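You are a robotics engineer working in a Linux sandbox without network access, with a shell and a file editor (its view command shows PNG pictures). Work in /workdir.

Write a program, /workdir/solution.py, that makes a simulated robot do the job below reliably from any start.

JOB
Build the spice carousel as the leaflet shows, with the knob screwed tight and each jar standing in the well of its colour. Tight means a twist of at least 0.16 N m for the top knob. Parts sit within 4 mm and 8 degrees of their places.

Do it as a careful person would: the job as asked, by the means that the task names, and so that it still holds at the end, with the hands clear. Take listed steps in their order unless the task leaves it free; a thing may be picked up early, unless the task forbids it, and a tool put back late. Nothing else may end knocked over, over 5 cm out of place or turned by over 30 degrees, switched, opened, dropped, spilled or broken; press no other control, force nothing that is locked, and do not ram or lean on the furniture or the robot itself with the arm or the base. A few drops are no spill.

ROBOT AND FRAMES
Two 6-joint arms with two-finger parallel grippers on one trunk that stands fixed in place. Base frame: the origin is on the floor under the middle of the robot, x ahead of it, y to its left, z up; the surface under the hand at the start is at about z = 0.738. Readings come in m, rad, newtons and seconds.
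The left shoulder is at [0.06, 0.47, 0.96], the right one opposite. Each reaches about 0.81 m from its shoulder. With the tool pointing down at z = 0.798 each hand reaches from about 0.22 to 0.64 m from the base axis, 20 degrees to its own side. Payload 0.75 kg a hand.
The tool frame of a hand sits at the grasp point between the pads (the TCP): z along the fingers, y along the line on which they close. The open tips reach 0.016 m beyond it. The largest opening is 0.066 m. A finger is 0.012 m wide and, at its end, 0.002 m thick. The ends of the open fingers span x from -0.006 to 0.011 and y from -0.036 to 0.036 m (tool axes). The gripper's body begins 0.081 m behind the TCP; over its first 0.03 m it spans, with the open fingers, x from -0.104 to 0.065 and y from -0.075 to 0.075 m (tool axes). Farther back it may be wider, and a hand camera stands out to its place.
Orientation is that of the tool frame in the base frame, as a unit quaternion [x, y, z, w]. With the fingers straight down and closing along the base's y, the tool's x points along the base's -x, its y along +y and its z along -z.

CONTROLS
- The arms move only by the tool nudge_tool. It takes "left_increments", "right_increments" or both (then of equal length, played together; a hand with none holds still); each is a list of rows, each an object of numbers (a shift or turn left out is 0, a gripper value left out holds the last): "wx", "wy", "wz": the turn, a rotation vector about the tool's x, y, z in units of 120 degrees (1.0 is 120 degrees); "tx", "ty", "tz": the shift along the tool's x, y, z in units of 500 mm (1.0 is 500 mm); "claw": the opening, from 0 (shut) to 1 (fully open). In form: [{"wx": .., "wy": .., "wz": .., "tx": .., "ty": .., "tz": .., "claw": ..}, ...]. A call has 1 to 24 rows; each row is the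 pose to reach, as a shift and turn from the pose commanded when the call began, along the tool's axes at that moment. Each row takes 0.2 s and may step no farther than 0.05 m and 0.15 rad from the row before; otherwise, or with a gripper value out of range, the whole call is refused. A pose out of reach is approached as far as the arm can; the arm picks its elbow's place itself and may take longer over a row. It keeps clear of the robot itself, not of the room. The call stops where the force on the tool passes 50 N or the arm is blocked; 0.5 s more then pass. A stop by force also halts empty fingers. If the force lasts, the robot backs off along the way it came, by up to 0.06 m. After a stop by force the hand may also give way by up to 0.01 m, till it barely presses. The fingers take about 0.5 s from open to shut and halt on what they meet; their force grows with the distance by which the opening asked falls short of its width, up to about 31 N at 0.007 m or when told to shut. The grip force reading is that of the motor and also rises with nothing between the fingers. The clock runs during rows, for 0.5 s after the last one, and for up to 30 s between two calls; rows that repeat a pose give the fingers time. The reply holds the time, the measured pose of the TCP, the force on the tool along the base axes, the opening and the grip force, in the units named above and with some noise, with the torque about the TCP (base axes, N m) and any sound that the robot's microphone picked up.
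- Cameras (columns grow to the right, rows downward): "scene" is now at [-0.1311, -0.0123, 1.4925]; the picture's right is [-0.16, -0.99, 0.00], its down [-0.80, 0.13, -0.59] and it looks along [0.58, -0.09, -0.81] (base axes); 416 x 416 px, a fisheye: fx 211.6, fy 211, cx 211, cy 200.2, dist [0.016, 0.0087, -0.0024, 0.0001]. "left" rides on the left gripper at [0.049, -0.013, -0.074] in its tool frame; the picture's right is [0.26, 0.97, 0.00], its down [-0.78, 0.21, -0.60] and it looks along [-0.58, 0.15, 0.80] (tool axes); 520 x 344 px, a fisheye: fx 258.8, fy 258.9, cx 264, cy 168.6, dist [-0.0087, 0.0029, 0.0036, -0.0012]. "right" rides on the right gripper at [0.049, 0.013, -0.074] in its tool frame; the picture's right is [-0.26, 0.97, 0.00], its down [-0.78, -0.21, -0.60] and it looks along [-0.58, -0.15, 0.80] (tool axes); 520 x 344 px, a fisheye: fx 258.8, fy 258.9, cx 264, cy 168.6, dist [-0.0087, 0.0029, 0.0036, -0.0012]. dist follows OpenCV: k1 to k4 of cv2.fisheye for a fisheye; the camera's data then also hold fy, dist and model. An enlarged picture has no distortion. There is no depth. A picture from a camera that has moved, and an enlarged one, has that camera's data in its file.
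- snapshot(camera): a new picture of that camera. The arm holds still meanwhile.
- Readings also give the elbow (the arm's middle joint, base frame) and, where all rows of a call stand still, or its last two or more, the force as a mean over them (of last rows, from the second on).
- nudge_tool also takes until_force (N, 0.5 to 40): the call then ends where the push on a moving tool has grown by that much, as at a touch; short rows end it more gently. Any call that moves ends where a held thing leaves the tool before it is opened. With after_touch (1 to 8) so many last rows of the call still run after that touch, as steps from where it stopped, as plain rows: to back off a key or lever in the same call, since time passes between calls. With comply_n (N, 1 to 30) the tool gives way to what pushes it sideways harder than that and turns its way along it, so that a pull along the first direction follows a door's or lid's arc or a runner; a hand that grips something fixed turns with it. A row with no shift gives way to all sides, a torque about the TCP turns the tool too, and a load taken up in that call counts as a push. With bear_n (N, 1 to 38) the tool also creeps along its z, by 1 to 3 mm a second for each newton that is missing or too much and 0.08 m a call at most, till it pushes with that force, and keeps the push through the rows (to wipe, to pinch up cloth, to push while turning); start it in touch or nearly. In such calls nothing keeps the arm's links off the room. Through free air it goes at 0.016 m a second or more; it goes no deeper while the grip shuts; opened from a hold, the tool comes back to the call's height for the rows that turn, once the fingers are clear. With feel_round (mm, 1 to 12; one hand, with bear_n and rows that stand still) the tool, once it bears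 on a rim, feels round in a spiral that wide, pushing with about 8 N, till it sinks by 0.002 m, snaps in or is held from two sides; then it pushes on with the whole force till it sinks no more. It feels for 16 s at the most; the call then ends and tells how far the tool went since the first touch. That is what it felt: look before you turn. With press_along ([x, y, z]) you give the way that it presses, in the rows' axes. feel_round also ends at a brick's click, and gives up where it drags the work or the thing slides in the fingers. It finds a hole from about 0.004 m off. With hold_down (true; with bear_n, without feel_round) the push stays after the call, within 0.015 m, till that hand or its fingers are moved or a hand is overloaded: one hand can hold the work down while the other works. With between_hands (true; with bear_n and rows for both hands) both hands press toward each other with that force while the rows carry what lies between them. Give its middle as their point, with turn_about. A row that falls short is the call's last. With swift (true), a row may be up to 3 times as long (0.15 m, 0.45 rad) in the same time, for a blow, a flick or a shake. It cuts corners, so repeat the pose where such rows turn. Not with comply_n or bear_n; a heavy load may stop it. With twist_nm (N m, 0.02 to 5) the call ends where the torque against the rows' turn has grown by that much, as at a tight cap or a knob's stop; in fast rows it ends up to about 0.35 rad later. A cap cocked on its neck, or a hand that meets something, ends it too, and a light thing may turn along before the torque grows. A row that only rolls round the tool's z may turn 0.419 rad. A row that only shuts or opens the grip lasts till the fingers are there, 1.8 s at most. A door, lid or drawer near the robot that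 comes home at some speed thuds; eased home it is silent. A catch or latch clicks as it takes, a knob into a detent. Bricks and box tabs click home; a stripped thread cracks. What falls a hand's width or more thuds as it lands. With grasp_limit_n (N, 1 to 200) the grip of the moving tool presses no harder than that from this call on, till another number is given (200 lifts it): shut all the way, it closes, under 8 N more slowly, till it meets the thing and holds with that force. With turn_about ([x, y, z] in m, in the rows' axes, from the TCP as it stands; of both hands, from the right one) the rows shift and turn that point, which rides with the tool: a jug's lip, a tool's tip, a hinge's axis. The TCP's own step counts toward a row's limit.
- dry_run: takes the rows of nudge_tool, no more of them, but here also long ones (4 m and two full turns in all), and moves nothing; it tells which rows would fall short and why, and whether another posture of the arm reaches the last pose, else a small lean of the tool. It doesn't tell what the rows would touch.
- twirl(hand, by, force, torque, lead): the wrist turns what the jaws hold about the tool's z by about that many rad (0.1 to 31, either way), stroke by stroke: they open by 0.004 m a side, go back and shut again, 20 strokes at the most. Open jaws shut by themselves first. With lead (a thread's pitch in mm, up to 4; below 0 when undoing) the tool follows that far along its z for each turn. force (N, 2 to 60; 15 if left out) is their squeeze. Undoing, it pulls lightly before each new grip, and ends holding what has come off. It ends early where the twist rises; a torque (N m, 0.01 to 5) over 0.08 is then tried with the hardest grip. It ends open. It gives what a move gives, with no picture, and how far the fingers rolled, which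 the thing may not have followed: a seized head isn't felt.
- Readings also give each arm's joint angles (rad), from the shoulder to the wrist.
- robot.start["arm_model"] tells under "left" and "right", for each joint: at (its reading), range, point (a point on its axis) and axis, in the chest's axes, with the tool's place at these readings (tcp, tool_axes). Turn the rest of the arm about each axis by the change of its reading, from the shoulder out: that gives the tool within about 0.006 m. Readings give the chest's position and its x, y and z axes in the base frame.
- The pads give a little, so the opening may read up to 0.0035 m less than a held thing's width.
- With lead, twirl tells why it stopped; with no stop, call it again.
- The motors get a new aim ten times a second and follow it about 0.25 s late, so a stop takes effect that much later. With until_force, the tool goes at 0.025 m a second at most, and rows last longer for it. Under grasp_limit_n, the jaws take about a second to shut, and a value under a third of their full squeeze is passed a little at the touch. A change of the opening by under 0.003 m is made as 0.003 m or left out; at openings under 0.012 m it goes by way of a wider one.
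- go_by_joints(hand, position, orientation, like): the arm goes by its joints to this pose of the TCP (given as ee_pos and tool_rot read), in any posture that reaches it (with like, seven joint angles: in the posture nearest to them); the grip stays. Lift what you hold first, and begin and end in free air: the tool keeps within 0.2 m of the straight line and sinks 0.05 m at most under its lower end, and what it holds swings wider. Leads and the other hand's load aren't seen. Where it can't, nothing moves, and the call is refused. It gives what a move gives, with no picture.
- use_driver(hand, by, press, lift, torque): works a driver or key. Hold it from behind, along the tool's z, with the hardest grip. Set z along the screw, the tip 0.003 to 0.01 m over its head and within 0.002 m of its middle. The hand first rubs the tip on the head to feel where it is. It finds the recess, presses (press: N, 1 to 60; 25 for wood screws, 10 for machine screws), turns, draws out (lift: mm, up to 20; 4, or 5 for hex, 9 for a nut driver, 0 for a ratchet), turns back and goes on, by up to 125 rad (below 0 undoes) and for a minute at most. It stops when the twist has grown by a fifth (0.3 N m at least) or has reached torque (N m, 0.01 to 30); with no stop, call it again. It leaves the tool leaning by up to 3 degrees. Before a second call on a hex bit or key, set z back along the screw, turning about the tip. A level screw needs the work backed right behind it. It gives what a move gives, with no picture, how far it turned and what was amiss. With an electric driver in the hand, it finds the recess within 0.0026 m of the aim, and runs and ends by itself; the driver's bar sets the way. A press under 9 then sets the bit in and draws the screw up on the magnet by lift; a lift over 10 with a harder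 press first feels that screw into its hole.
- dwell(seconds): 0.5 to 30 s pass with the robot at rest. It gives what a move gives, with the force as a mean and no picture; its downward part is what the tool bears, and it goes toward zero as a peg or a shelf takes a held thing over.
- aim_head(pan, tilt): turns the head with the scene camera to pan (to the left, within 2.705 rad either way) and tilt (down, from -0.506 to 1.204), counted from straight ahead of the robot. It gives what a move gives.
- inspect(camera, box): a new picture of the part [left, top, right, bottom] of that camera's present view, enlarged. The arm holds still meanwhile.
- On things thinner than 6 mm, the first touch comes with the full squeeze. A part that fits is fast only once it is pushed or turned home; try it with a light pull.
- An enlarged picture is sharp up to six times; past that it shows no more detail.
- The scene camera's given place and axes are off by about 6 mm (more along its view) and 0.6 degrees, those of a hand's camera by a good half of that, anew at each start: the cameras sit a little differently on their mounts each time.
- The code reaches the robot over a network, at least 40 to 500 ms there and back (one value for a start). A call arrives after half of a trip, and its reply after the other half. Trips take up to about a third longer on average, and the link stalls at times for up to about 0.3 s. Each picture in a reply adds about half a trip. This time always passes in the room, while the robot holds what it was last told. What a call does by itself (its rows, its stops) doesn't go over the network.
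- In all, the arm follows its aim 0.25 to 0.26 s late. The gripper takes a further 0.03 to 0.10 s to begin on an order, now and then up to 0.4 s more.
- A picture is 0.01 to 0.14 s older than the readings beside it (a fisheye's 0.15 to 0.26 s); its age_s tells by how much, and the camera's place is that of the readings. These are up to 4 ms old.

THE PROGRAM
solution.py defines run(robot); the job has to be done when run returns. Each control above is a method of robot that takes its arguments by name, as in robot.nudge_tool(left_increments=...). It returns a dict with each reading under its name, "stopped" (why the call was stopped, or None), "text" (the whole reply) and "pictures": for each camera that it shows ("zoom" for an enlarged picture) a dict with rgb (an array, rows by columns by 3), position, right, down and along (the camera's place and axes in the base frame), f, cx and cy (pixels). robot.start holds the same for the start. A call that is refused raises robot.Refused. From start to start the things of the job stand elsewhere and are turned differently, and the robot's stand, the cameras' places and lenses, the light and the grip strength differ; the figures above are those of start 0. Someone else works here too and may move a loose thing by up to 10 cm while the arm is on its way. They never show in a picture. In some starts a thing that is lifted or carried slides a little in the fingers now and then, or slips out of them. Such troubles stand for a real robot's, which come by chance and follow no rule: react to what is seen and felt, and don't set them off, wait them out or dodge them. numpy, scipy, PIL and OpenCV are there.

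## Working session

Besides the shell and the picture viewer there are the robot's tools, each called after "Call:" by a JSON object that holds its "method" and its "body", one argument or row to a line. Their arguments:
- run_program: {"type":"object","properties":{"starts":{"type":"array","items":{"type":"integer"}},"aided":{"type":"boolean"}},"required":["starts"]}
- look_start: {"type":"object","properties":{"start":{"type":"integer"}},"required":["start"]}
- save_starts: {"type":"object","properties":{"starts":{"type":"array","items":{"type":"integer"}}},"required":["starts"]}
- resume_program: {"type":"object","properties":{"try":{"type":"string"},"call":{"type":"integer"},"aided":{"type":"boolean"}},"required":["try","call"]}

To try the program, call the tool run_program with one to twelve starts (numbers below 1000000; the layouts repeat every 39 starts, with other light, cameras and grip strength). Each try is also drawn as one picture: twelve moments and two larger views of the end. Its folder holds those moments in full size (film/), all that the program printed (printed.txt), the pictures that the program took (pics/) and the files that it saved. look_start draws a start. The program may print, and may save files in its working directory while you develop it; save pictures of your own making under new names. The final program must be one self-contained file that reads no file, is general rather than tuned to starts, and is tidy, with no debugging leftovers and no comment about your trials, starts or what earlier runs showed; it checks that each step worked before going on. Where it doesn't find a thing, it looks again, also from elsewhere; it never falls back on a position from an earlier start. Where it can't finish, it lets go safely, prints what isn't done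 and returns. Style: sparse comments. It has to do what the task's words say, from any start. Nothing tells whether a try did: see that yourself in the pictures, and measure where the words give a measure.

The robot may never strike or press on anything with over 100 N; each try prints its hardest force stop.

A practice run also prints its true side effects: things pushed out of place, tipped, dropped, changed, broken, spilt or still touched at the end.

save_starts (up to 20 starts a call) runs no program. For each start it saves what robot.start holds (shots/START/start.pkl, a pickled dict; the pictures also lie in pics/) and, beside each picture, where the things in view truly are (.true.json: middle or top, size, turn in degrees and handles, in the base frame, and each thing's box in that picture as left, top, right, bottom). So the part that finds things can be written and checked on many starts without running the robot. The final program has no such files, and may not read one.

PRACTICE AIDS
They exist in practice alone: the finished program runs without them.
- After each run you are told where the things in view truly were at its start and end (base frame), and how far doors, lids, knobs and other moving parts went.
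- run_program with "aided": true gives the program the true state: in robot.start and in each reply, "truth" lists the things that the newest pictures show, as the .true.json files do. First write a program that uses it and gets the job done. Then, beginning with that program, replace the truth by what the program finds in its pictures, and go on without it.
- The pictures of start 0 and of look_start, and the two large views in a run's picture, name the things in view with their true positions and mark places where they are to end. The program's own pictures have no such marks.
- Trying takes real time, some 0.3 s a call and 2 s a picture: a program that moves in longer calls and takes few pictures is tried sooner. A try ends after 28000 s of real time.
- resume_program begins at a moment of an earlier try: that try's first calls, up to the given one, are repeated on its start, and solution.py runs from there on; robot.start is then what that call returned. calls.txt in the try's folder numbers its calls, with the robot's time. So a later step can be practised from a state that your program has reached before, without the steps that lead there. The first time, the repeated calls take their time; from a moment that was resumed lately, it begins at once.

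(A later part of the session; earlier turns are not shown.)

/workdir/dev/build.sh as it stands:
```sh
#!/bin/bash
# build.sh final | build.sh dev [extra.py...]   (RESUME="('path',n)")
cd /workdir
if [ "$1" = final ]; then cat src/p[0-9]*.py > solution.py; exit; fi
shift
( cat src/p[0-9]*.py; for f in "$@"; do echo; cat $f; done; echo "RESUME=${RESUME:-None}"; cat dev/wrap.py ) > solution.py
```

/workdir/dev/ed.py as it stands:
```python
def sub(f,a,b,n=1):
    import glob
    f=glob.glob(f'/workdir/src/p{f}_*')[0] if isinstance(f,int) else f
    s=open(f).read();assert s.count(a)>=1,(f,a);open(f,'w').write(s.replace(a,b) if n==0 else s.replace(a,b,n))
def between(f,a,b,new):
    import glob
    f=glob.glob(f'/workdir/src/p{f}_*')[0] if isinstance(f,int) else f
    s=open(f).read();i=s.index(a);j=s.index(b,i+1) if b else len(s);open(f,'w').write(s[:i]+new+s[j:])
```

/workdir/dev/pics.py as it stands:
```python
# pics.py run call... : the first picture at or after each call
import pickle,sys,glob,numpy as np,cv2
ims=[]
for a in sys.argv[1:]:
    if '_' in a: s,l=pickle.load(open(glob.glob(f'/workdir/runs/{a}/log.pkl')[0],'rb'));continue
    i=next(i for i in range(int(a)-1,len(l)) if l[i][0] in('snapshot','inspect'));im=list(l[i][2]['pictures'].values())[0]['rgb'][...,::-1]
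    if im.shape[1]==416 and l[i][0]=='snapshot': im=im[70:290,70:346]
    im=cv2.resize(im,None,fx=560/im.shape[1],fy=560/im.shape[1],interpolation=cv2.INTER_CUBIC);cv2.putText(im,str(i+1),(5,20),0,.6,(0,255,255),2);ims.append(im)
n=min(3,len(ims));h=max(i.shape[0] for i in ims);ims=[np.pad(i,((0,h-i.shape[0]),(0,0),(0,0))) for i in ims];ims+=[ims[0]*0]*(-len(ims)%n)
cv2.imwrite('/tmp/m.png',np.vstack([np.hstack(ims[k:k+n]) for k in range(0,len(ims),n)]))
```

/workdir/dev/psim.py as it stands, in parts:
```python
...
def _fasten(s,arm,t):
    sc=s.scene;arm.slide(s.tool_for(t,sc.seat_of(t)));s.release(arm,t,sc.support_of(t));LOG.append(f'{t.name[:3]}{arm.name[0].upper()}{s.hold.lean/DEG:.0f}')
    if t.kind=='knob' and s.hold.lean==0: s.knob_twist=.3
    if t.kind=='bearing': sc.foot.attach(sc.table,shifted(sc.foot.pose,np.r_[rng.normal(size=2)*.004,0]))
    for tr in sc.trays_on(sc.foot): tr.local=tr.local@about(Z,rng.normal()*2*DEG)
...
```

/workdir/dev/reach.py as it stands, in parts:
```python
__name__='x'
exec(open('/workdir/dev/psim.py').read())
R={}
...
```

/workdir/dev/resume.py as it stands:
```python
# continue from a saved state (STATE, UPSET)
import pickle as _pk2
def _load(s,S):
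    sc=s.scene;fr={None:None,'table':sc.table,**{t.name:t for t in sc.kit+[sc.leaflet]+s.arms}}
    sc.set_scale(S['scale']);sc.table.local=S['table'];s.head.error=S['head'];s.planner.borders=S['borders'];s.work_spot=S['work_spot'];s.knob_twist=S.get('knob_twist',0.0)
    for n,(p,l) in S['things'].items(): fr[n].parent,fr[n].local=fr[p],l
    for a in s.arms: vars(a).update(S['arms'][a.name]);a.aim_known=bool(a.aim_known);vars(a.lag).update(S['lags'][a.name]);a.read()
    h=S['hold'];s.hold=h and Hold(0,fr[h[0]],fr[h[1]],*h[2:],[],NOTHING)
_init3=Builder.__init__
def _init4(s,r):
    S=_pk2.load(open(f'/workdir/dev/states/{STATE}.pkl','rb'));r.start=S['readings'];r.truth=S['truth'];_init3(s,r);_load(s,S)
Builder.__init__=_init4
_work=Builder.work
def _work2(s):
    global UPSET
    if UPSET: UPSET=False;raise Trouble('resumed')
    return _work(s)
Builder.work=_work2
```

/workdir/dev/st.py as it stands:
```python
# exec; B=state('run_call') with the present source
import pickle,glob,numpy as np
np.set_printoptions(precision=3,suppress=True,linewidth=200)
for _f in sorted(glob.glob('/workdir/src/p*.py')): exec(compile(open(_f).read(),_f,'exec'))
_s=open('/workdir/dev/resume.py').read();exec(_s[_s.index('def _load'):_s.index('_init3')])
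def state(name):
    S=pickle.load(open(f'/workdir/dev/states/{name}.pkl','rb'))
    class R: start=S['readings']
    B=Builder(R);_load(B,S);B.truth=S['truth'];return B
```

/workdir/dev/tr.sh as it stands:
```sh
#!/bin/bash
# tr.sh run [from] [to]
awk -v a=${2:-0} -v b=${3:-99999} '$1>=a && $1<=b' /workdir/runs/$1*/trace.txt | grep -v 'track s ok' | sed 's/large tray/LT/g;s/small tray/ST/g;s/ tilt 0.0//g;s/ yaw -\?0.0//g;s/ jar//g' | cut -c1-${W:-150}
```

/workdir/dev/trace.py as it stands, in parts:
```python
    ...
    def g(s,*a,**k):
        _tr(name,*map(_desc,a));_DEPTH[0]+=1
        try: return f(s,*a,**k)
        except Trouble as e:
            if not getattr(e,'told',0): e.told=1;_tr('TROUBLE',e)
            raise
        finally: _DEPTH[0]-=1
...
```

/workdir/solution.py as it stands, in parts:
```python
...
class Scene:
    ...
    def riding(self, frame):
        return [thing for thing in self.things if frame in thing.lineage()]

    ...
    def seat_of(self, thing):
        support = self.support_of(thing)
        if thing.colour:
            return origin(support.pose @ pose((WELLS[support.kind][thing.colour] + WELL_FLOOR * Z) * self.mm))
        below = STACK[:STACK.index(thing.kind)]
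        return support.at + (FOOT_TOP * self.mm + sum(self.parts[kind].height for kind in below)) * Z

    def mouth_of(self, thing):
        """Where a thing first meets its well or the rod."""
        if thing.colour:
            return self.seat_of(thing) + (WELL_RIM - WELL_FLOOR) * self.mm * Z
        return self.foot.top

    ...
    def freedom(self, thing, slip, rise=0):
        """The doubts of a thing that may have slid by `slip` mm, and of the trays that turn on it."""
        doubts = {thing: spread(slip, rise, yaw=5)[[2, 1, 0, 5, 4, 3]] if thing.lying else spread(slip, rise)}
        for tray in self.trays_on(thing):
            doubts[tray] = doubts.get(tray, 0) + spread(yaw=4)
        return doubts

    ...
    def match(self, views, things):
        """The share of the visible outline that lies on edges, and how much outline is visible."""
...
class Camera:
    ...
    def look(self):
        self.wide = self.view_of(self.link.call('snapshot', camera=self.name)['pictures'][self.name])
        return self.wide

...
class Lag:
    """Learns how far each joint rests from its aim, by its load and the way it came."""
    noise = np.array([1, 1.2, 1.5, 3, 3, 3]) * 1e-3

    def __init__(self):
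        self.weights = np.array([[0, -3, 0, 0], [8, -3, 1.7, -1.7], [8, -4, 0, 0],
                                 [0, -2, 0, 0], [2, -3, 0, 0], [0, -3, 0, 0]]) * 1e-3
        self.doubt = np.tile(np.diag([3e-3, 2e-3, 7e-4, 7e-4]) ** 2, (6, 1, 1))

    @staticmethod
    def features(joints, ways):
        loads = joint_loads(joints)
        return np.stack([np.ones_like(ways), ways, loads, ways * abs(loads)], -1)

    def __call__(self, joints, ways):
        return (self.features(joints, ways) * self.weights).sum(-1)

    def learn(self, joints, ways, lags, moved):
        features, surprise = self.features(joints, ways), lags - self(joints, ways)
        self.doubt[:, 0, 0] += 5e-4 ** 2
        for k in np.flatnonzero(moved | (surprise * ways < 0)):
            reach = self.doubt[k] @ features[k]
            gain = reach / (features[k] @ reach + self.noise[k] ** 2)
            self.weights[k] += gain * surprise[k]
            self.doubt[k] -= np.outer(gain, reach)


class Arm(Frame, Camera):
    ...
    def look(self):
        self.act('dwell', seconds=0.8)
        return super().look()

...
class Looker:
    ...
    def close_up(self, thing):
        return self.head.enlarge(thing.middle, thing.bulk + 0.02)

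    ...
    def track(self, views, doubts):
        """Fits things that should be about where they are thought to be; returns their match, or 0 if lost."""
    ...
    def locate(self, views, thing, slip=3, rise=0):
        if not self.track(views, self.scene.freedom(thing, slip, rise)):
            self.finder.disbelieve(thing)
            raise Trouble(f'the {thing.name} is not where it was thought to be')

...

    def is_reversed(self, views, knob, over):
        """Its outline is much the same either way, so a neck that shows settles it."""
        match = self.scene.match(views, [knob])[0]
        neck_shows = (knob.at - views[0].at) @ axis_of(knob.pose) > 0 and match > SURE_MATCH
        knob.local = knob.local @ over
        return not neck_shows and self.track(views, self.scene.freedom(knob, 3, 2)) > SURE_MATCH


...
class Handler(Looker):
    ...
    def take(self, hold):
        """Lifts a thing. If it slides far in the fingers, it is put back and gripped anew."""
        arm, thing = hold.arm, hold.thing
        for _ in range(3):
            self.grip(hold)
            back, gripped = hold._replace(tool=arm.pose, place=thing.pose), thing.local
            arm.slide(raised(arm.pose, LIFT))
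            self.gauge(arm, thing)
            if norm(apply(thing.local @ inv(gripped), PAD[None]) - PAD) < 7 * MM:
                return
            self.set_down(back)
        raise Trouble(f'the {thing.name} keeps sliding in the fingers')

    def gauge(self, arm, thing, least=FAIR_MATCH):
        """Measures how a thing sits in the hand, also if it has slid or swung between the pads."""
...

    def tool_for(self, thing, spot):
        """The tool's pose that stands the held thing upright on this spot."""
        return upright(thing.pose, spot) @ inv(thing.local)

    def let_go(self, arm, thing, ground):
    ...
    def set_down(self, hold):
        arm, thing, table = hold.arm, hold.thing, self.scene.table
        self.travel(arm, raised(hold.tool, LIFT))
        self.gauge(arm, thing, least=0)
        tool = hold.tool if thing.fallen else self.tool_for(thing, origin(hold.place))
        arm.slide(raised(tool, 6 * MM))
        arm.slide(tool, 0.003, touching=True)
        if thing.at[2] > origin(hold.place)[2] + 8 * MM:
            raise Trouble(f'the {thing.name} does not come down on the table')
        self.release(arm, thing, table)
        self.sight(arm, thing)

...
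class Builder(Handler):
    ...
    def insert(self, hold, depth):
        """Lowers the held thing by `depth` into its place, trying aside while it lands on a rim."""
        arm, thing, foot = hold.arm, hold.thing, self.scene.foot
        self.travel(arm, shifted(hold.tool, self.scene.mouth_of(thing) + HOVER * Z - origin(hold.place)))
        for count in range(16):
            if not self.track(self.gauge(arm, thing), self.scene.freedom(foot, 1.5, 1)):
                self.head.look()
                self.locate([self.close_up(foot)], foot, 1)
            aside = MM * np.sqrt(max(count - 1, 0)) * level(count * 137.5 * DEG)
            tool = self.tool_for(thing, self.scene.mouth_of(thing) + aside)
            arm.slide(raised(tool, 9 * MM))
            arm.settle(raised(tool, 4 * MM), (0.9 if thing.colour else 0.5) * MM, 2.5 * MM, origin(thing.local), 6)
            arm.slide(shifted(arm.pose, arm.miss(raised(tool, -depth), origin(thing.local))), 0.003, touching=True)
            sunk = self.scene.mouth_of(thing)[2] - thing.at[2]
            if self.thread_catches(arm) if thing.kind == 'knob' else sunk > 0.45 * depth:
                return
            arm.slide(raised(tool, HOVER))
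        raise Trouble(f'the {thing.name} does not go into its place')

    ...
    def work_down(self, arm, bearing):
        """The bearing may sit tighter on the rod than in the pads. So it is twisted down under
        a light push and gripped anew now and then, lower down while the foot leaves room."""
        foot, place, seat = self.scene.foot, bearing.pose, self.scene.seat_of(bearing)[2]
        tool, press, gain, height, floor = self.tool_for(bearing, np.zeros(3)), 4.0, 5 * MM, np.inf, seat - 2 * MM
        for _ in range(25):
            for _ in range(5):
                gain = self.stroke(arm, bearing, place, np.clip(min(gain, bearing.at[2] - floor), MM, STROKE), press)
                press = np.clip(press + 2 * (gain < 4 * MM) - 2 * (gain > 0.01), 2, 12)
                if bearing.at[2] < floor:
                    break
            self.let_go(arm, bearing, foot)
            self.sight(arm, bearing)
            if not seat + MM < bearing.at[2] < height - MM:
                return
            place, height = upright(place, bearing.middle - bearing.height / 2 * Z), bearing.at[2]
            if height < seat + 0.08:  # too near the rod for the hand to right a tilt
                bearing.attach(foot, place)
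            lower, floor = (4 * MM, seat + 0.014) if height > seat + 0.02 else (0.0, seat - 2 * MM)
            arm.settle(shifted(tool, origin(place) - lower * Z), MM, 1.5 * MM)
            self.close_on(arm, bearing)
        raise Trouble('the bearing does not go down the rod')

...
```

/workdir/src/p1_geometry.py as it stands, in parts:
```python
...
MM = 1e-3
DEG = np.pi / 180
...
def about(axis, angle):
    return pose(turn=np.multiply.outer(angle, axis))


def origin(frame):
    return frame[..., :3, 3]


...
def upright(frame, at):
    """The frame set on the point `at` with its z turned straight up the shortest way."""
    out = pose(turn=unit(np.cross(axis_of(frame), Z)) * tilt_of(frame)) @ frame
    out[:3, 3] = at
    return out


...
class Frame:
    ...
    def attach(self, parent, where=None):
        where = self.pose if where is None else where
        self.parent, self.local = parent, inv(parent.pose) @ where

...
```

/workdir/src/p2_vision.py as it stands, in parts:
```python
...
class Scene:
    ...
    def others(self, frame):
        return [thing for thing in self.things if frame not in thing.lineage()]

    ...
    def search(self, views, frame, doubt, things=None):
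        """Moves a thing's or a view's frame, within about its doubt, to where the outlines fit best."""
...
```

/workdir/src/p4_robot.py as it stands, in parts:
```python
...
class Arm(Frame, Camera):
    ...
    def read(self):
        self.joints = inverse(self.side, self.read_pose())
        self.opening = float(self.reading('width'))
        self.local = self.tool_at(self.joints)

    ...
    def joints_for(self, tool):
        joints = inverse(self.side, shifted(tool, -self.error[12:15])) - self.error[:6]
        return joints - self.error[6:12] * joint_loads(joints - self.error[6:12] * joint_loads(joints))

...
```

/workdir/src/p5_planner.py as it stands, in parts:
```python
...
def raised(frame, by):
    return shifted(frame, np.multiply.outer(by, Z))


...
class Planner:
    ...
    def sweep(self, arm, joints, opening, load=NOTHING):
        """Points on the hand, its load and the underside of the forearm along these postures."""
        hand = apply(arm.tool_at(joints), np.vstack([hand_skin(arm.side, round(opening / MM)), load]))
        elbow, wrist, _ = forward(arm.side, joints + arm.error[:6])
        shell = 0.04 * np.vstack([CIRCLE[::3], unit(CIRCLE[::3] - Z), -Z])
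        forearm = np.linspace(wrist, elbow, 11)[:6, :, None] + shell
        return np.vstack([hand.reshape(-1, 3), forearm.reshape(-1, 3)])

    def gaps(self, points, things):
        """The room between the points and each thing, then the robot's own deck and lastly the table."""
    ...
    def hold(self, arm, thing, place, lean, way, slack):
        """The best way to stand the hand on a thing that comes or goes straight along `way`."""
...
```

```bash
cd /workdir; export OMP_NUM_THREADS=1; W=112 dev/tr.sh 054_start111 240 410 | grep "; foot" | sed 's/yaw.*|T//;s/ h .*|T//' | awk '{$2="";$4="";$5="";$7="";$9="";$10="";print}' | tr -s ' ' | cut -c1-60; python3 dev/snap.py 054_start111 274 551 | tail -1; cat > /tmp/t.py <<'EOF'
exec(open('/workdir/dev/st.py').read())
B=state('054_start111_551');sc,pl=B.scene,B.planner;t=sc.parts['bearing'];a=B.hold.arm;o=[x for x in sc.others(a) if x is not sc.foot]
for d in (-16,-8,0,8,16):
    j=a.joints_for(raised(upright(t.pose,t.at),-.02)@about(Z,d*DEG)@inv(t.local));g=pl.gaps(pl.sweep(a,j[None],a.opening),o)
    print(d,j.round(2),([x.name for x in o]+['deck','table'])[g.argmin()],g.min().round(3))
EOF
python3 /tmp/t.py; python3 dev/pics.py 054_start111 274 >/dev/null
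```

```text
252 l 0.80 0.7 [-0.5 1.9 0.3] [-1.5 -4. 2.4] 0
274 r 0.78 0.1 [-5. 6.1 -4.6] [-6.4 2.2 -2.5] 0
286 r 0.82 0.1 [-0.6 0.2 -0.2] [-7. 2.4 -2.7] 0
298 r 0.84 0.1 [0.1 0.4 -0.8] [-7. 2.7 -3.4] 0
310 r 0.75 0.1 [-0.4 0.5 0.3] [-7.4 3.2 -3.2] 0
322 r 0.87 0.1 [-1. 1. 2.6] [-8.4 4.2 -0.6] 0
330 r 0.80 0.1 [-0. 0.2 -0.3] [-8.4 4.4 -0.9] 0
342 r 0.81 0.1 [-0.7 0.4 0.9] [-9.1 4.7 0.] 0
349 r 0.81 0.1 [0. -0.2 0.] [-9.1 4.6 0.] 0
356 r 0.89 0.1 [0.2 0.5 0.3] [-8.9 5. 0.3] 0
363 r 0.84 0.1 [-0.4 -0.4 0.5] [-9.3 4.6 0.8] 0
370 r 0.75 0.1 [0.4 0.2 0.2] [-8.9 4.8 1.] 0
377 r 0.81 0.1 [2.8 -3.5 1.7] [-6.1 1.2 2.7] 0
383 r 0.74 0.1 [0.1 -0.5 0.1] [-6. 0.8 2.8] 0
391 r 0.73 0.1 [0.9 -0.1 -0.1] [-5.2 0.7 2.7] 0
398 r 0.62 0.1 [0.1 -0.3 -0.3] [-5.1 0.4 2.4] 0
404 r 0.64 0.1 [-0.1 -0.3 0.3] [-5.2 0.1 2.7] 0
saved 551
-16 [ 0.59  0.95  1.56  1.35  1.33 -2.46] blue jar -0.007
-8 [ 0.6   1.01  1.41  1.24  1.43 -2.39] blue jar -0.008
0 [ 0.61  1.08  1.24  1.14  1.55 -2.33] blue jar -0.008
8 [ 0.63  1.16  1.05  1.07  1.68 -2.28] blue jar -0.008
16 [ 0.66  1.26  0.83  1.02  1.82 -2.21] blue jar -0.001
```

View /tmp/m.png

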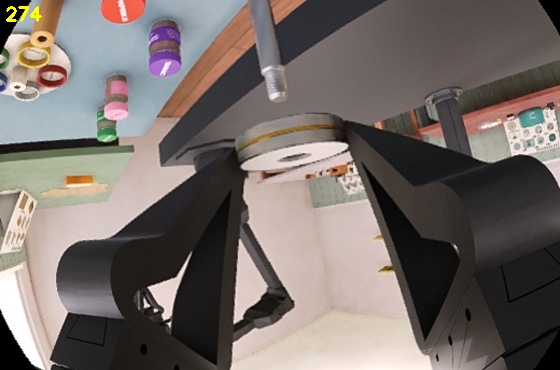

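```bash
cd /workdir
cat > dev/rod.py <<'EOF'
import glob,re,sys,numpy as np
V=lambda s:np.array([float(x) for x in s.split()])
for kind in('bearing','large tray','column'):
  o=[]
  for d in sorted(glob.glob(f'/workdir/runs/{sys.argv[1]}*')):
    L=open(d+'/trace.txt').read().split('\n');i=next((i for i,l in enumerate(L) if ' insert '+kind in l),None)
    if i is None: continue
    j=next(j for j in range(i,len(L)) if re.search('_down|TROUBLE',L[j]));S=[l for l in L[i:j] if 'track s' not in l];n=sum('settle' in l for l in S)
    k=next((k for k,l in enumerate(S) if '; foot' in l),None)
    if not k or 'LOST' in S[k]: o.append(f'L{n}');continue
    sh,e=[V(x) for x in re.findall(r'\[(.*?)\]',S[k])[:2]];b=V(re.findall(r'\[(.*?)\]',S[k-1])[-1]);share=float(re.search(r'sh (\S+)',S[k])[1])
    o.append('%s%.0f>%.0f:%d'%('*'*(share<.25),np.hypot(*(e-sh-b)[:2]),np.hypot(*(e-b)[:2]),n))
  print(kind,' '.join(o))
EOF
python3 dev/rod.py '05[234]'
```

```text
bearing *1>1:1 *1>0:1 *1>1:1 *1>1:1 *1>1:1 *1>1:1 *4>3:1 *2>1:1 *4>2:1 *4>1:1 *1>1:1 *1>1:1 *1>0:1 *3>2:1 *2>0:1 *1>1:1 *2>0:1 *1>1:1 *1>0:1 *1>1:1 *1>1:1 *1>1:1 *0>1:1 *1>0:1 *1>1:1 *3>2:1 *2>1:1 *1>1:1 *2>2:1 *2>1:1 *1>1:1 *3>1:1 *2>1:1 *1>7:16 *1>1:1 *0>0:1
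large tray L1 L1 L1 L1 L1 L1 L1 L1 L1 L1 L1 L1 L1 L1 L1 L1 L1 L1 L1 L1 L1 L1 L1 L1 L1 L1 L1 L1 L1 L1 L1 L1 L1 L1 L0 L1
column 0>0:1 1>1:1 *1>1:1 1>1:1 1>0:1 L1 2>0:1 1>0:1 2>1:1 *1>1:2 0>2:1 1>1:1 0>1:1 2>0:1 L1 2>1:1 1>1:1 L1 2>0:1 L1 1>2:1 2>2:1 1>0:1 1>1:1 0>1:1 2>1:1 *1>1:1 1>1:1 1>1:1 0>1:1 0>2:1 0>1:1 2>1:1 0>0:1 L1 2>1:1
```

```bash
cd /workdir; export OMP_NUM_THREADS=1; cat > /tmp/e.py <<'EOF'
exec(open('dev/ed.py').read())
sub(7,'''    def tool_for(self, thing, spot):
        """The tool's pose that stands the held thing upright on this spot."""
        return upright(thing.pose, spot) @ inv(thing.local)
''','''    @staticmethod
    def tool_for(thing, spot, like):
        """The tool's pose, turned like the given one, that stands the held thing upright on this spot."""
        return upright(like @ thing.local, spot) @ inv(thing.local)
''')
sub(7,"self.tool_for(thing, origin(hold.place))","self.tool_for(thing, origin(hold.place), hold.tool)")
sub(7,"self.tool_for(thing, self.scene.mouth_of(thing) + aside)","self.tool_for(thing, self.scene.mouth_of(thing) + aside, hold.tool)")
sub(7,"""        tool, press, gain, height, floor = self.tool_for(bearing, np.zeros(3)), 4.0, 5 * MM, np.inf, seat - 2 * MM
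""","""        tool = self.tool_for(bearing, np.zeros(3), arm.pose)
        press, gain, height, floor = 4.0, 5 * MM, np.inf, seat - 2 * MM
""")
sub(7,"""            if not self.track(self.gauge(arm, thing), self.scene.freedom(foot, 1.5, 1)):
                self.head.look()
                self.locate([self.close_up(foot)], foot, 1)
""","""            self.sight_carousel(self.gauge(arm, thing))
""")
sub(7,"        arm, thing, foot = hold.arm, hold.thing, self.scene.foot\n","        arm, thing = hold.arm, hold.thing\n")
sub(6,'''    def is_reversed(self''','''    def sight_carousel(self, views):
        """Locates the carousel from the hand or, if that sees too little to be believed, from the head."""
        scene, foot, before = self.scene, self.scene.foot, self.scene.foot.pose
        seen = self.track(views, scene.freedom(foot, 1.5, 1))
        if not seen or norm(foot.at - origin(before)) > 6 * MM and scene.match(views, scene.riding(foot))[1] < 0.25:
            foot.attach(scene.table, before)
            self.head.look()
            self.locate([self.close_up(foot)], foot, 1)

    def is_reversed(self''')
sub('/workdir/dev/psim.py',"s.tool_for(t,sc.seat_of(t))","s.tool_for(t,sc.seat_of(t),arm.pose)")
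EOF
python3 /tmp/e.py; grep -n "tool_for" src/* | cut -c1-60; grep -n "^def upright" -A6 src/p1_geometry.py; awk 'length>120{print FILENAME": "FNR}' src/p*; python3 dev/psim.py 5; mkdir -p bak/src_i; cp src/* bak/src_i/; dev/build.sh final; python3 -c "import solution"; head -20 solution.py
```

```text
src/p7_job.py:75:    def tool_for(thing, spot, like):
src/p7_job.py:100:        tool = hold.tool if thing.fallen e
src/p7_job.py:210:            tool = self.tool_for(thing, se
src/p7_job.py:254:        tool = self.tool_for(bearing, np.z
79:def upright(frame, at):
80-    """The frame set on the point `at` with its z turned straight up the shortest way."""
81-    out = pose(turn=unit(np.cross(axis_of(frame), Z)) * tilt_of(frame)) @ frame
82-    out[:3, 3] = at
83-    return out
84-
85-
5 ok 24s [0.37 0.08] moves 2  
"""Builds the spice carousel in the leaflet's order.

All parts are found and measured by fitting their outlines to the pictures; the same
fit calibrates the arms and cameras. Each step is checked, and after any trouble the
hands are emptied and the table is surveyed anew.
"""
import contextlib
import functools
import itertools
from collections import Counter, namedtuple

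import cv2
import numpy as np
from numpy.linalg import inv, norm
from scipy.optimize import linear_sum_assignment
from scipy.spatial import ConvexHull, cKDTree
from scipy.spatial.transform import Rotation

MM = 1e-3
DEG = np.pi / 180
```

Call:
{"method": "run_program", "body": {
  "starts": [2025,2026,2027,2028,2029,2030,2031,2032,2033,2034,2037,2038]
}}

```text
start 2025: the program ran to its end; ended at 2359 s after 1120 calls; force stops 0; side effects: none; picture: runs/055_start2025/film.png
truly, at the start (base frame, m): carousel foot middle [0.544, -0.081, 0.839], turned 4.0 degrees; thrust bearing middle [0.404, 0.097, 0.743], turned 176.0 degrees; wooden column middle [0.473, 0.07, 0.767], turned 79.0 degrees; paprika jar middle [0.496, 0.202, 0.77], turned -160.0 degrees; turmeric jar middle [0.342, -0.34, 0.77], turned -100.0 degrees; oregano jar middle [0.445, 0.295, 0.77], turned 147.0 degrees; cumin jar middle [0.377, -0.204, 0.77], turned 37.0 degrees; ginger jar middle [0.42, -0.013, 0.77], turned 154.0 degrees; large carousel tray middle [0.627, 0.342, 0.754], turned -104.0 degrees; cayenne jar middle [0.526, -0.242, 0.77], turned -64.0 degrees; sumac jar middle [0.312, -0.014, 0.77], turned -88.0 degrees; cloves jar middle [0.391, -0.119, 0.77], turned -9.0 degrees; nutmeg jar middle [0.559, 0.142, 0.77], turned 63.0 degrees; small carousel tray middle [0.639, -0.457, 0.775], turned 177.0 degrees; top knob middle [0.308, -0.176, 0.748], turned 115.0 degrees
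truly, at the end (base frame, m): carousel foot middle [0.366, -0.045, 0.839], turned -28.0 degrees; paprika jar middle [0.335, -0.003, 0.802], turned 175.0 degrees; turmeric jar middle [0.316, -0.061, 0.802], turned -75.0 degrees; oregano jar middle [0.365, -0.097, 0.802], turned 113.0 degrees; cumin jar middle [0.415, -0.062, 0.802], turned 157.0 degrees; ginger jar middle [0.396, -0.004, 0.802], turned -81.0 degrees; large carousel tray middle [0.365, -0.045, 0.782], turned -145.0 degrees; cayenne jar middle [0.334, -0.013, 0.892], turned -115.0 degrees; sumac jar middle [0.335, -0.076, 0.892], turned -89.0 degrees; cloves jar middle [0.398, -0.076, 0.892], turned 69.0 degrees; nutmeg jar middle [0.398, -0.014, 0.891], turned -17.0 degrees; small carousel tray middle [0.366, -0.045, 0.891], turned -135.0 degrees; top knob middle [0.366, -0.045, 0.938], turned -63.0 degrees
Looking again, since the green jar is not where it was thought to be.
The carousel is built; the knob took 0.28 N m.

start 2026: the program ran to its end; ended at 1492 s after 1106 calls; force stops 0; side effects: none; picture: runs/055_start2026/film.png
truly, at the start (base frame, m): carousel foot middle [0.532, -0.123, 0.843], turned 95.0 degrees; thrust bearing middle [0.394, -0.021, 0.746], turned 151.0 degrees; wooden column middle [0.547, 0.067, 0.77], turned 146.0 degrees; paprika jar middle [0.452, 0.081, 0.773], turned -23.0 degrees; turmeric jar middle [0.394, -0.209, 0.773], turned -32.0 degrees; oregano jar middle [0.395, 0.328, 0.773], turned -37.0 degrees; cumin jar middle [0.323, -0.227, 0.773], turned -93.0 degrees; ginger jar middle [0.488, -0.019, 0.773], turned 83.0 degrees; large carousel tray middle [0.55, 0.35, 0.757], turned -173.0 degrees; cayenne jar middle [0.641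, -0.084, 0.773], turned -5.0 degrees; sumac jar middle [0.63, 0.058, 0.773], turned -142.0 degrees; cloves jar middle [0.312, 0.157, 0.773], turned 104.0 degrees; nutmeg jar middle [0.417, 0.156, 0.773], turned -172.0 degrees; small carousel tray middle [0.74, -0.315, 0.778], turned 31.0 degrees; top knob middle [0.324, -0.095, 0.751], turned 143.0 degrees
truly, at the end (base frame, m): carousel foot middle [0.347, -0.058, 0.843], turned 100.0 degrees; turmeric jar middle [0.341, -0.006, 0.806], turned -121.0 degrees; oregano jar middle [0.296, -0.048, 0.806], turned -31.0 degrees; cumin jar middle [0.322, -0.103, 0.806], turned -77.0 degrees; ginger jar middle [0.383, -0.095, 0.806], turned 139.0 degrees; large carousel tray middle [0.347, -0.058, 0.785], turned 116.0 degrees; cayenne jar middle [0.392, -0.066, 0.895], turned 96.0 degrees; sumac jar middle [0.355, -0.014, 0.895], turned -169.0 degrees; cloves jar middle [0.303, -0.05, 0.895], turned 135.0 degrees; nutmeg jar middle [0.339, -0.101, 0.895], turned -152.0 degrees; small carousel tray middle [0.347, -0.058, 0.895], turned 80.0 degrees; top knob middle [0.347, -0.058, 0.942], turned 20.0 degrees
Looking again, since the yellow jar is not where it was thought to be.
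The carousel is built; the knob took 0.27 N m.

start 2027: the program ran to its end; ended at 1813 s after 1059 calls; force stops 0; side effects: none; picture: runs/055_start2027/film.png
truly, at the start (base frame, m): carousel foot middle [0.477, -0.084, 0.852], turned -84.0 degrees; thrust bearing middle [0.397, 0.087, 0.741], turned -77.0 degrees; wooden column middle [0.516, -0.233, 0.769], turned -167.0 degrees; paprika jar middle [0.287, 0.001, 0.772], turned 121.0 degrees; turmeric jar middle [0.321, -0.284, 0.772], turned -26.0 degrees; oregano jar middle [0.301, 0.347, 0.772], turned -67.0 degrees; cumin jar middle [0.328, -0.211, 0.772], turned -88.0 degrees; ginger jar middle [0.321, -0.136, 0.772], turned -107.0 degrees; large carousel tray middle [0.554, 0.353, 0.754], turned -132.0 degrees; cayenne jar middle [0.647, -0.162, 0.772], turned -96.0 degrees; sumac jar middle [0.54, 0.057, 0.772], turned 174.0 degrees; cloves jar middle [0.608, -0.053, 0.772], turned 156.0 degrees; nutmeg jar middle [0.59, 0.172, 0.772], turned -176.0 degrees; small carousel tray middle [0.485, -0.368, 0.777], turned 107.0 degrees; top knob middle [0.671, -0.233, 0.747], turned 11.0 degrees
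truly, at the end (base frame, m): carousel foot middle [0.339, -0.058, 0.852], turned -96.0 degrees; paprika jar middle [0.319, -0.003, 0.809], turned 163.0 degrees; turmeric jar middle [0.28, -0.06, 0.809], turned -4.0 degrees; oregano jar middle [0.325, -0.116, 0.809], turned -157.0 degrees; cumin jar middle [0.39, -0.091, 0.809], turned -129.0 degrees; ginger jar middle [0.386, -0.021, 0.809], turned -157.0 degrees; large carousel tray middle [0.34, -0.058, 0.786], turned -159.0 degrees; cayenne jar middle [0.358, -0.009, 0.912], turned -55.0 degrees; sumac jar middle [0.292, -0.04, 0.912], turned 154.0 degrees; cloves jar middle [0.323, -0.106, 0.912], turned 167.0 degrees; nutmeg jar middle [0.388, -0.076, 0.912], turned -126.0 degrees; small carousel tray middle [0.34, -0.058, 0.912], turned 159.0 degrees; top knob middle [0.339, -0.058, 0.965], turned 3.0 degrees
The carousel is built; the knob took 0.30 N m.

start 2028: the program ran to its end; ended at 1761 s after 1026 calls; force stops 0; side effects: none; picture: runs/055_start2028/film.png
truly, at the start (base frame, m): carousel foot middle [0.467, -0.098, 0.85], turned -1.0 degrees; thrust bearing middle [0.664, -0.144, 0.743], turned -122.0 degrees; wooden column middle [0.458, -0.339, 0.77], turned 70.0 degrees; paprika jar middle [0.287, 0.285, 0.773], turned -64.0 degrees; turmeric jar middle [0.365, -0.416, 0.773], turned -15.0 degrees; oregano jar middle [0.455, 0.274, 0.773], turned 34.0 degrees; cumin jar middle [0.438, -0.263, 0.773], turned 155.0 degrees; ginger jar middle [0.325, -0.121, 0.773], turned 64.0 degrees; large carousel tray middle [0.471, 0.108, 0.756], turned -84.0 degrees; cayenne jar middle [0.518, -0.293, 0.773], turned -88.0 degrees; sumac jar middle [0.59, -0.031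, 0.773], turned 81.0 degrees; cloves jar middle [0.299, -0.026, 0.773], turned 138.0 degrees; nutmeg jar middle [0.308, 0.137, 0.773], turned -50.0 degrees; small carousel tray middle [0.536, -0.484, 0.778], turned 25.0 degrees; top knob middle [0.318, -0.233, 0.749], turned 163.0 degrees
truly, at the end (base frame, m): carousel foot middle [0.342, -0.057, 0.85], turned -34.0 degrees; turmeric jar middle [0.303, -0.016, 0.809], turned 16.0 degrees; oregano jar middle [0.29, -0.083, 0.809], turned 14.0 degrees; cumin jar middle [0.35, -0.115, 0.809], turned -94.0 degrees; ginger jar middle [0.399, -0.068, 0.809], turned 155.0 degrees; large carousel tray middle [0.342, -0.058, 0.786], turned 151.0 degrees; cayenne jar middle [0.391, -0.066, 0.907], turned -117.0 degrees; sumac jar middle [0.35, -0.009, 0.907], turned 52.0 degrees; cloves jar middle [0.294, -0.051, 0.907], turned 148.0 degrees; nutmeg jar middle [0.334, -0.106, 0.907], turned -30.0 degrees; small carousel tray middle [0.342, -0.058, 0.907], turned 81.0 degrees; top knob middle [0.342, -0.057, 0.959], turned -170.0 degrees
The carousel is built; the knob took 0.30 N m.

start 2029: the program ran to its end; ended at 1435 s after 949 calls; force stops 0; side effects: none; picture: runs/055_start2029/film.png
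truly, at the start (base frame, m): carousel foot middle [0.429, 0.017, 0.846], turned -89.0 degrees; thrust bearing middle [0.356, -0.128, 0.749], turned -5.0 degrees; wooden column middle [0.454, -0.15, 0.774], turned 131.0 degrees; paprika jar middle [0.427, 0.228, 0.776], turned 166.0 degrees; turmeric jar middle [0.301, -0.367, 0.776], turned 144.0 degrees; oregano jar middle [0.332, 0.442, 0.776], turned -11.0 degrees; cumin jar middle [0.269, -0.161, 0.776], turned 26.0 degrees; ginger jar middle [0.566, -0.121, 0.776], turned 147.0 degrees; large carousel tray middle [0.601, 0.416, 0.76], turned -118.0 degrees; cayenne jar middle [0.315, 0.009, 0.776], turned -104.0 degrees; sumac jar middle [0.538, 0.126, 0.776], turned -13.0 degrees; cloves jar middle [0.564, 0.231, 0.776], turned 66.0 degrees; nutmeg jar middle [0.322, 0.373, 0.776], turned -107.0 degrees; small carousel tray middle [0.463, -0.267, 0.781], turned 83.0 degrees; top knob middle [0.347, 0.21, 0.754], turned -124.0 degrees; leaflet middle [0.746, -0.028, 0.877], turned -91.0 degrees
truly, at the end (base frame, m): carousel foot middle [0.325, 0.026, 0.846], turned -85.0 degrees; wooden column middle [0.326, 0.026, 0.833], turned 121.0 degrees; paprika jar middle [0.316, 0.078, 0.809], turned 147.0 degrees; turmeric jar middle [0.273, 0.032, 0.809], turned 106.0 degrees; oregano jar middle [0.303, -0.022, 0.809], turned -131.0 degrees; cumin jar middle [0.364, -0.009, 0.809], turned 75.0 degrees; large carousel tray middle [0.326, 0.026, 0.788], turned -169.0 degrees; cayenne jar middle [0.368, 0.04, 0.899], turned 149.0 degrees; sumac jar middle [0.31, 0.068, 0.899], turned -32.0 degrees; cloves jar middle [0.284, 0.01, 0.899], turned 106.0 degrees; nutmeg jar middle [0.342, -0.016, 0.899], turned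 -107.0 degrees; small carousel tray middle [0.326, 0.026, 0.899], turned 110.0 degrees; top knob middle [0.325, 0.026, 0.946], turned -157.0 degrees
The carousel is built; the knob took 0.29 N m.

start 2030: the program ran to its end; ended at 1515 s after 980 calls; force stops 0; side effects: none; picture: runs/055_start2030/film.png
truly, at the start (base frame, m): carousel foot middle [0.469, 0.103, 0.843], turned -171.0 degrees; thrust bearing middle [0.609, 0.107, 0.745], turned 131.0 degrees; wooden column middle [0.547, -0.007, 0.77], turned 61.0 degrees; paprika jar middle [0.301, 0.535, 0.772], turned -24.0 degrees; turmeric jar middle [0.372, -0.164, 0.772], turned -35.0 degrees; oregano jar middle [0.422, 0.504, 0.772], turned 111.0 degrees; cumin jar middle [0.377, -0.305, 0.772], turned -155.0 degrees; ginger jar middle [0.327, -0.025, 0.772], turned -3.0 degrees; large carousel tray middle [0.572, 0.463, 0.756], turned 170.0 degrees; cayenne jar middle [0.478, -0.116, 0.772], turned 26.0 degrees; sumac jar middle [0.353, 0.246, 0.772], turned 169.0 degrees; cloves jar middle [0.333, 0.112, 0.772], turned 83.0 degrees; nutmeg jar middle [0.509, 0.335, 0.772], turned 99.0 degrees; small carousel tray middle [0.624, -0.224, 0.777], turned 0.0 degrees; top knob middle [0.483, -0.046, 0.75], turned 39.0 degrees
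truly, at the end (base frame, m): carousel foot middle [0.357, 0.051, 0.843], turned -172.0 degrees; wooden column middle [0.358, 0.051, 0.83], turned 86.0 degrees; paprika jar middle [0.31, 0.073, 0.805], turned -170.0 degrees; turmeric jar middle [0.322, 0.013, 0.805], turned -20.0 degrees; oregano jar middle [0.382, 0.005, 0.805], turned 66.0 degrees; cumin jar middle [0.41, 0.061, 0.805], turned 1.0 degrees; large carousel tray middle [0.357, 0.051, 0.785], turned -115.0 degrees; cayenne jar middle [0.386, 0.015, 0.896], turned 88.0 degrees; sumac jar middle [0.393, 0.079, 0.896], turned 90.0 degrees; cloves jar middle [0.329, 0.085, 0.896], turned 84.0 degrees; nutmeg jar middle [0.323, 0.022, 0.896], turned 148.0 degrees; small carousel tray middle [0.357, 0.051, 0.896], turned 39.0 degrees; top knob middle [0.357, 0.051, 0.943], turned 1.0 degrees
The carousel is built; the knob took 0.28 N m.

start 2031: the program ran to its end; ended at 1683 s after 1035 calls; force stops 0; side effects: none; picture: runs/055_start2031/film.png
truly, at the start (base frame, m): carousel foot middle [0.48, -0.062, 0.836], turned -109.0 degrees; thrust bearing middle [0.347, -0.013, 0.739], turned 65.0 degrees; wooden column middle [0.502, -0.252, 0.763], turned -82.0 degrees; paprika jar middle [0.333, 0.294, 0.766], turned -123.0 degrees; turmeric jar middle [0.31, -0.479, 0.766], turned -117.0 degrees; oregano jar middle [0.619, 0.269, 0.766], turned 64.0 degrees; cumin jar middle [0.38, -0.262, 0.766], turned -115.0 degrees; ginger jar middle [0.286, -0.157, 0.766], turned 104.0 degrees; large carousel tray middle [0.528, 0.132, 0.75], turned -178.0 degrees; cayenne jar middle [0.417, -0.172, 0.766], turned 152.0 degrees; sumac jar middle [0.588, -0.151, 0.766], turned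 -21.0 degrees; cloves jar middle [0.32, 0.103, 0.766], turned -146.0 degrees; nutmeg jar middle [0.558, 0.303, 0.766], turned 178.0 degrees; small carousel tray middle [0.484, -0.45, 0.771], turned 126.0 degrees; top knob middle [0.361, -0.125, 0.743], turned -161.0 degrees
truly, at the end (base frame, m): carousel foot middle [0.346, -0.031, 0.836], turned -84.0 degrees; turmeric jar middle [0.304, 0.001, 0.799], turned -46.0 degrees; oregano jar middle [0.303, -0.06, 0.799], turned 81.0 degrees; cumin jar middle [0.361, -0.08, 0.799], turned -38.0 degrees; ginger jar middle [0.399, -0.032, 0.799], turned 20.0 degrees; large carousel tray middle [0.346, -0.031, 0.778], turned 161.0 degrees; cayenne jar middle [0.353, 0.014, 0.889], turned -171.0 degrees; sumac jar middle [0.301, -0.024, 0.889], turned -34.0 degrees; cloves jar middle [0.339, -0.076, 0.889], turned -138.0 degrees; nutmeg jar middle [0.39, -0.039, 0.889], turned -142.0 degrees; small carousel tray middle [0.346, -0.031, 0.889], turned 172.0 degrees; top knob middle [0.346, -0.031, 0.936], turned -48.0 degrees
The carousel is built; the knob took 0.27 N m.

start 2032: the program ran to its end; ended at 2011 s after 1239 calls; force stops 0; side effects: none; picture: runs/055_start2032/film.png
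truly, at the start (base frame, m): carousel foot middle [0.528, -0.014, 0.848], turned -90.0 degrees; thrust bearing middle [0.431, -0.156, 0.74], turned 26.0 degrees; wooden column middle [0.646, 0.046, 0.767], turned -80.0 degrees; paprika jar middle [0.297, 0.098, 0.77], turned -32.0 degrees; turmeric jar middle [0.455, -0.362, 0.77], turned 112.0 degrees; oregano jar middle [0.295, 0.238, 0.77], turned -167.0 degrees; cumin jar middle [0.432, -0.262, 0.77], turned 26.0 degrees; ginger jar middle [0.568, 0.111, 0.77], turned 126.0 degrees; large carousel tray middle [0.53, 0.366, 0.752], turned 176.0 degrees; cayenne jar middle [0.354, -0.21, 0.77], turned -103.0 degrees; sumac jar middle [0.592, -0.157, 0.77], turned -82.0 degrees; cloves jar middle [0.464, 0.162, 0.77], turned -10.0 degrees; nutmeg jar middle [0.3, 0.428, 0.77], turned -145.0 degrees; small carousel tray middle [0.616, -0.401, 0.775], turned -108.0 degrees; top knob middle [0.391, 0.02, 0.745], turned 101.0 degrees
truly, at the end (base frame, m): carousel foot middle [0.342, 0.062, 0.848], turned -134.0 degrees; paprika jar middle [0.385, 0.101, 0.807], turned -82.0 degrees; turmeric jar middle [0.319, 0.117, 0.807], turned 34.0 degrees; oregano jar middle [0.284, 0.057, 0.807], turned 97.0 degrees; cumin jar middle [0.33, 0.006, 0.807], turned 116.0 degrees; ginger jar middle [0.393, 0.032, 0.807], turned 26.0 degrees; large carousel tray middle [0.342, 0.063, 0.784], turned 131.0 degrees; cayenne jar middle [0.299, 0.037, 0.908], turned -92.0 degrees; sumac jar middle [0.366, 0.02, 0.908], turned -33.0 degrees; cloves jar middle [0.386, 0.088, 0.908], turned -92.0 degrees; nutmeg jar middle [0.315, 0.105, 0.908], turned 165.0 degrees; small carousel tray middle [0.342, 0.063, 0.908], turned -60.0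 degrees; top knob middle [0.342, 0.062, 0.961], turned -146.0 degrees
Looking again, since the foot is not where it was thought to be.
Looking again, since the left arm stopped: stopped in row 4 (left hand): the held thing left the tool; the commanded pose is now the measured one.
The carousel is built; the knob took 0.27 N m.

start 2033: the program ran to its end; ended at 1477 s after 978 calls; force stops 0; side effects: none; picture: runs/055_start2033/film.png
truly, at the start (base frame, m): carousel foot middle [0.443, 0.101, 0.844], turned -77.0 degrees; thrust bearing middle [0.607, 0.015, 0.743], turned 126.0 degrees; wooden column middle [0.551, 0.213, 0.769], turned -171.0 degrees; paprika jar middle [0.443, 0.309, 0.772], turned 145.0 degrees; turmeric jar middle [0.378, -0.179, 0.772], turned -152.0 degrees; oregano jar middle [0.343, 0.545, 0.772], turned 11.0 degrees; cumin jar middle [0.572, -0.103, 0.772], turned 70.0 degrees; ginger jar middle [0.301, 0.193, 0.772], turned -46.0 degrees; large carousel tray middle [0.499, 0.45, 0.755], turned 9.0 degrees; cayenne jar middle [0.503, -0.023, 0.772], turned -94.0 degrees; sumac jar middle [0.329, -0.052, 0.772], turned -9.0 degrees; cloves jar middle [0.601, 0.126, 0.772], turned 72.0 degrees; nutmeg jar middle [0.287, 0.307, 0.772], turned 122.0 degrees; small carousel tray middle [0.508, -0.262, 0.776], turned 7.0 degrees; top knob middle [0.296, 0.076, 0.748], turned 174.0 degrees
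truly, at the end (base frame, m): carousel foot middle [0.335, 0.077, 0.844], turned -81.0 degrees; wooden column middle [0.336, 0.077, 0.831], turned 157.0 degrees; paprika jar middle [0.295, 0.041, 0.806], turned 155.0 degrees; turmeric jar middle [0.357, 0.027, 0.806], turned -92.0 degrees; oregano jar middle [0.39, 0.082, 0.806], turned 22.0 degrees; ginger jar middle [0.289, 0.104, 0.806], turned -39.0 degrees; large carousel tray middle [0.336, 0.077, 0.784], turned -49.0 degrees; cayenne jar middle [0.343, 0.03, 0.899], turned -74.0 degrees; sumac jar middle [0.382, 0.084, 0.899], turned -169.0 degrees; cloves jar middle [0.329, 0.122, 0.899], turned 51.0 degrees; nutmeg jar middle [0.289, 0.069, 0.899], turned 163.0 degrees; small carousel tray middle [0.335, 0.077, 0.899], turned 9.0 degrees; top knob middle [0.335, 0.077, 0.948], turned -38.0 degrees
The carousel is built; the knob took 0.28 N m.

start 2034: the program ran to its end; ended at 2003 s after 1249 calls; force stops 0; side effects: none; picture: runs/055_start2034/film.png
truly, at the start (base frame, m): carousel foot middle [0.445, -0.107, 0.851], turned 177.0 degrees; thrust bearing middle [0.422, 0.169, 0.742], turned -141.0 degrees; wooden column middle [0.481, -0.304, 0.77], turned 34.0 degrees; paprika jar middle [0.332, -0.246, 0.773], turned 11.0 degrees; turmeric jar middle [0.398, -0.36, 0.773], turned 30.0 degrees; oregano jar middle [0.635, 0.11, 0.773], turned -127.0 degrees; cumin jar middle [0.572, -0.279, 0.773], turned 133.0 degrees; ginger jar middle [0.307, -0.102, 0.773], turned 36.0 degrees; large carousel tray middle [0.573, 0.254, 0.755], turned 175.0 degrees; cayenne jar middle [0.475, -0.228, 0.773], turned -85.0 degrees; sumac jar middle [0.341, 0.031, 0.773], turned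 49.0 degrees; cloves jar middle [0.582, -0.034, 0.773], turned 86.0 degrees; nutmeg jar middle [0.305, 0.298, 0.773], turned 8.0 degrees; small carousel tray middle [0.574, -0.449, 0.778], turned 139.0 degrees; top knob middle [0.442, 0.089, 0.748], turned 56.0 degrees
truly, at the end (base frame, m): carousel foot middle [0.344, 0.068, 0.851], turned 158.0 degrees; wooden column middle [0.344, 0.068, 0.837], turned 15.0 degrees; paprika jar middle [0.36, 0.011, 0.81], turned 28.0 degrees; turmeric jar middle [0.403, 0.067, 0.81], turned 176.0 degrees; cumin jar middle [0.298, 0.104, 0.81], turned 141.0 degrees; ginger jar middle [0.296, 0.034, 0.81], turned -27.0 degrees; large carousel tray middle [0.344, 0.068, 0.786], turned 17.0 degrees; cayenne jar middle [0.32, 0.113, 0.91], turned 54.0 degrees; sumac jar middle [0.3, 0.046, 0.91], turned 50.0 degrees; cloves jar middle [0.366, 0.025, 0.91], turned 125.0 degrees; nutmeg jar middle [0.387, 0.092, 0.91], turned 68.0 degrees; small carousel tray middle [0.344, 0.069, 0.91], turned -152.0 degrees; top knob middle [0.344, 0.068, 0.963], turned -52.0 degrees
Looking again, since the foot is not where it was thought to be.
Looking again, since the large tray does not sit well in the hand.
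Looking again, since the right arm stopped: stopped in row 5 (right hand): the held thing left the tool; the commanded pose is now the measured one.
The carousel is built; the knob took 0.29 N m.

start 2037: the program ran to its end; ended at 1721 s after 1046 calls; force stops 0; side effects: none; picture: runs/055_start2037/film.png
truly, at the start (base frame, m): carousel foot middle [0.475, 0.042, 0.852], turned -99.0 degrees; thrust bearing middle [0.358, 0.145, 0.748], turned -79.0 degrees; wooden column middle [0.287, -0.282, 0.774], turned 27.0 degrees; paprika jar middle [0.309, -0.022, 0.777], turned 6.0 degrees; turmeric jar middle [0.29, 0.114, 0.777], turned 93.0 degrees; oregano jar middle [0.353, 0.306, 0.777], turned 56.0 degrees; cumin jar middle [0.286, -0.164, 0.777], turned 143.0 degrees; ginger jar middle [0.597, -0.022, 0.777], turned -77.0 degrees; large carousel tray middle [0.554, 0.361, 0.76], turned 73.0 degrees; cayenne jar middle [0.592, 0.054, 0.777], turned 57.0 degrees; sumac jar middle [0.559, 0.213, 0.777], turned -173.0 degrees; cloves jar middle [0.436, 0.197, 0.777], turned 106.0 degrees; nutmeg jar middle [0.334, 0.422, 0.777], turned 120.0 degrees; small carousel tray middle [0.557, -0.208, 0.782], turned -77.0 degrees; top knob middle [0.345, 0.219, 0.753], turned -59.0 degrees; leaflet middle [0.802, 0.036, 0.876], turned -92.0 degrees
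truly, at the end (base frame, m): carousel foot middle [0.326, 0.042, 0.852], turned -98.0 degrees; wooden column middle [0.326, 0.041, 0.838], turned -32.0 degrees; paprika jar middle [0.353, -0.006, 0.812], turned 13.0 degrees; turmeric jar middle [0.381, 0.052, 0.812], turned 41.0 degrees; cumin jar middle [0.277, 0.066, 0.812], turned 114.0 degrees; ginger jar middle [0.287, 0.001, 0.812], turned -67.0 degrees; large carousel tray middle [0.326, 0.042, 0.79], turned 29.0 degrees; cayenne jar middle [0.287, 0.014, 0.908], turned 99.0 degrees; sumac jar middle [0.353, 0.002, 0.908], turned 167.0 degrees; cloves jar middle [0.365, 0.068, 0.908], turned 26.0 degrees; nutmeg jar middle [0.298, 0.081, 0.908], turned 74.0 degrees; small carousel tray middle [0.326, 0.041, 0.908], turned -56.0 degrees; top knob middle [0.326, 0.042, 0.958], turned 174.0 degrees
The carousel is built; the knob took 0.27 N m.

start 2038: the program ran to its end; ended at 1906 s after 1058 calls; force stops 0; side effects: none; picture: runs/055_start2038/film.png
truly, at the start (base frame, m): carousel foot middle [0.491, 0.042, 0.844], turned 64.0 degrees; thrust bearing middle [0.521, -0.095, 0.742], turned 3.0 degrees; wooden column middle [0.323, 0.089, 0.768], turned 142.0 degrees; paprika jar middle [0.312, 0.195, 0.771], turned -170.0 degrees; turmeric jar middle [0.272, -0.334, 0.771], turned 48.0 degrees; oregano jar middle [0.47, 0.248, 0.771], turned -105.0 degrees; cumin jar middle [0.286, -0.025, 0.771], turned -112.0 degrees; ginger jar middle [0.425, -0.155, 0.771], turned -104.0 degrees; large carousel tray middle [0.688, 0.275, 0.754], turned 21.0 degrees; cayenne jar middle [0.601, -0.134, 0.771], turned -97.0 degrees; sumac jar middle [0.382, 0.197, 0.771], turned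 55.0 degrees; cloves jar middle [0.661, 0.029, 0.771], turned 8.0 degrees; nutmeg jar middle [0.403, 0.301, 0.771], turned -74.0 degrees; small carousel tray middle [0.42, -0.36, 0.776], turned 92.0 degrees; top knob middle [0.388, -0.072, 0.747], turned 109.0 degrees
truly, at the end (base frame, m): carousel foot middle [0.328, -0.044, 0.844], turned 54.0 degrees; paprika jar middle [0.29, -0.085, 0.805], turned 157.0 degrees; turmeric jar middle [0.354, -0.092, 0.805], turned 14.0 degrees; oregano jar middle [0.383, -0.034, 0.805], turned 172.0 degrees; ginger jar middle [0.279, -0.021, 0.805], turned -162.0 degrees; large carousel tray middle [0.328, -0.044, 0.784], turned -43.0 degrees; cayenne jar middle [0.367, -0.014, 0.9], turned -83.0 degrees; sumac jar middle [0.299, -0.008, 0.9], turned 39.0 degrees; cloves jar middle [0.292, -0.075, 0.9], turned 48.0 degrees; nutmeg jar middle [0.359, -0.082, 0.9], turned -34.0 degrees; small carousel tray middle [0.329, -0.044, 0.9], turned 129.0 degrees; top knob middle [0.328, -0.044, 0.95], turned -151.0 degrees
The carousel is built; the knob took 0.27 N m.
```

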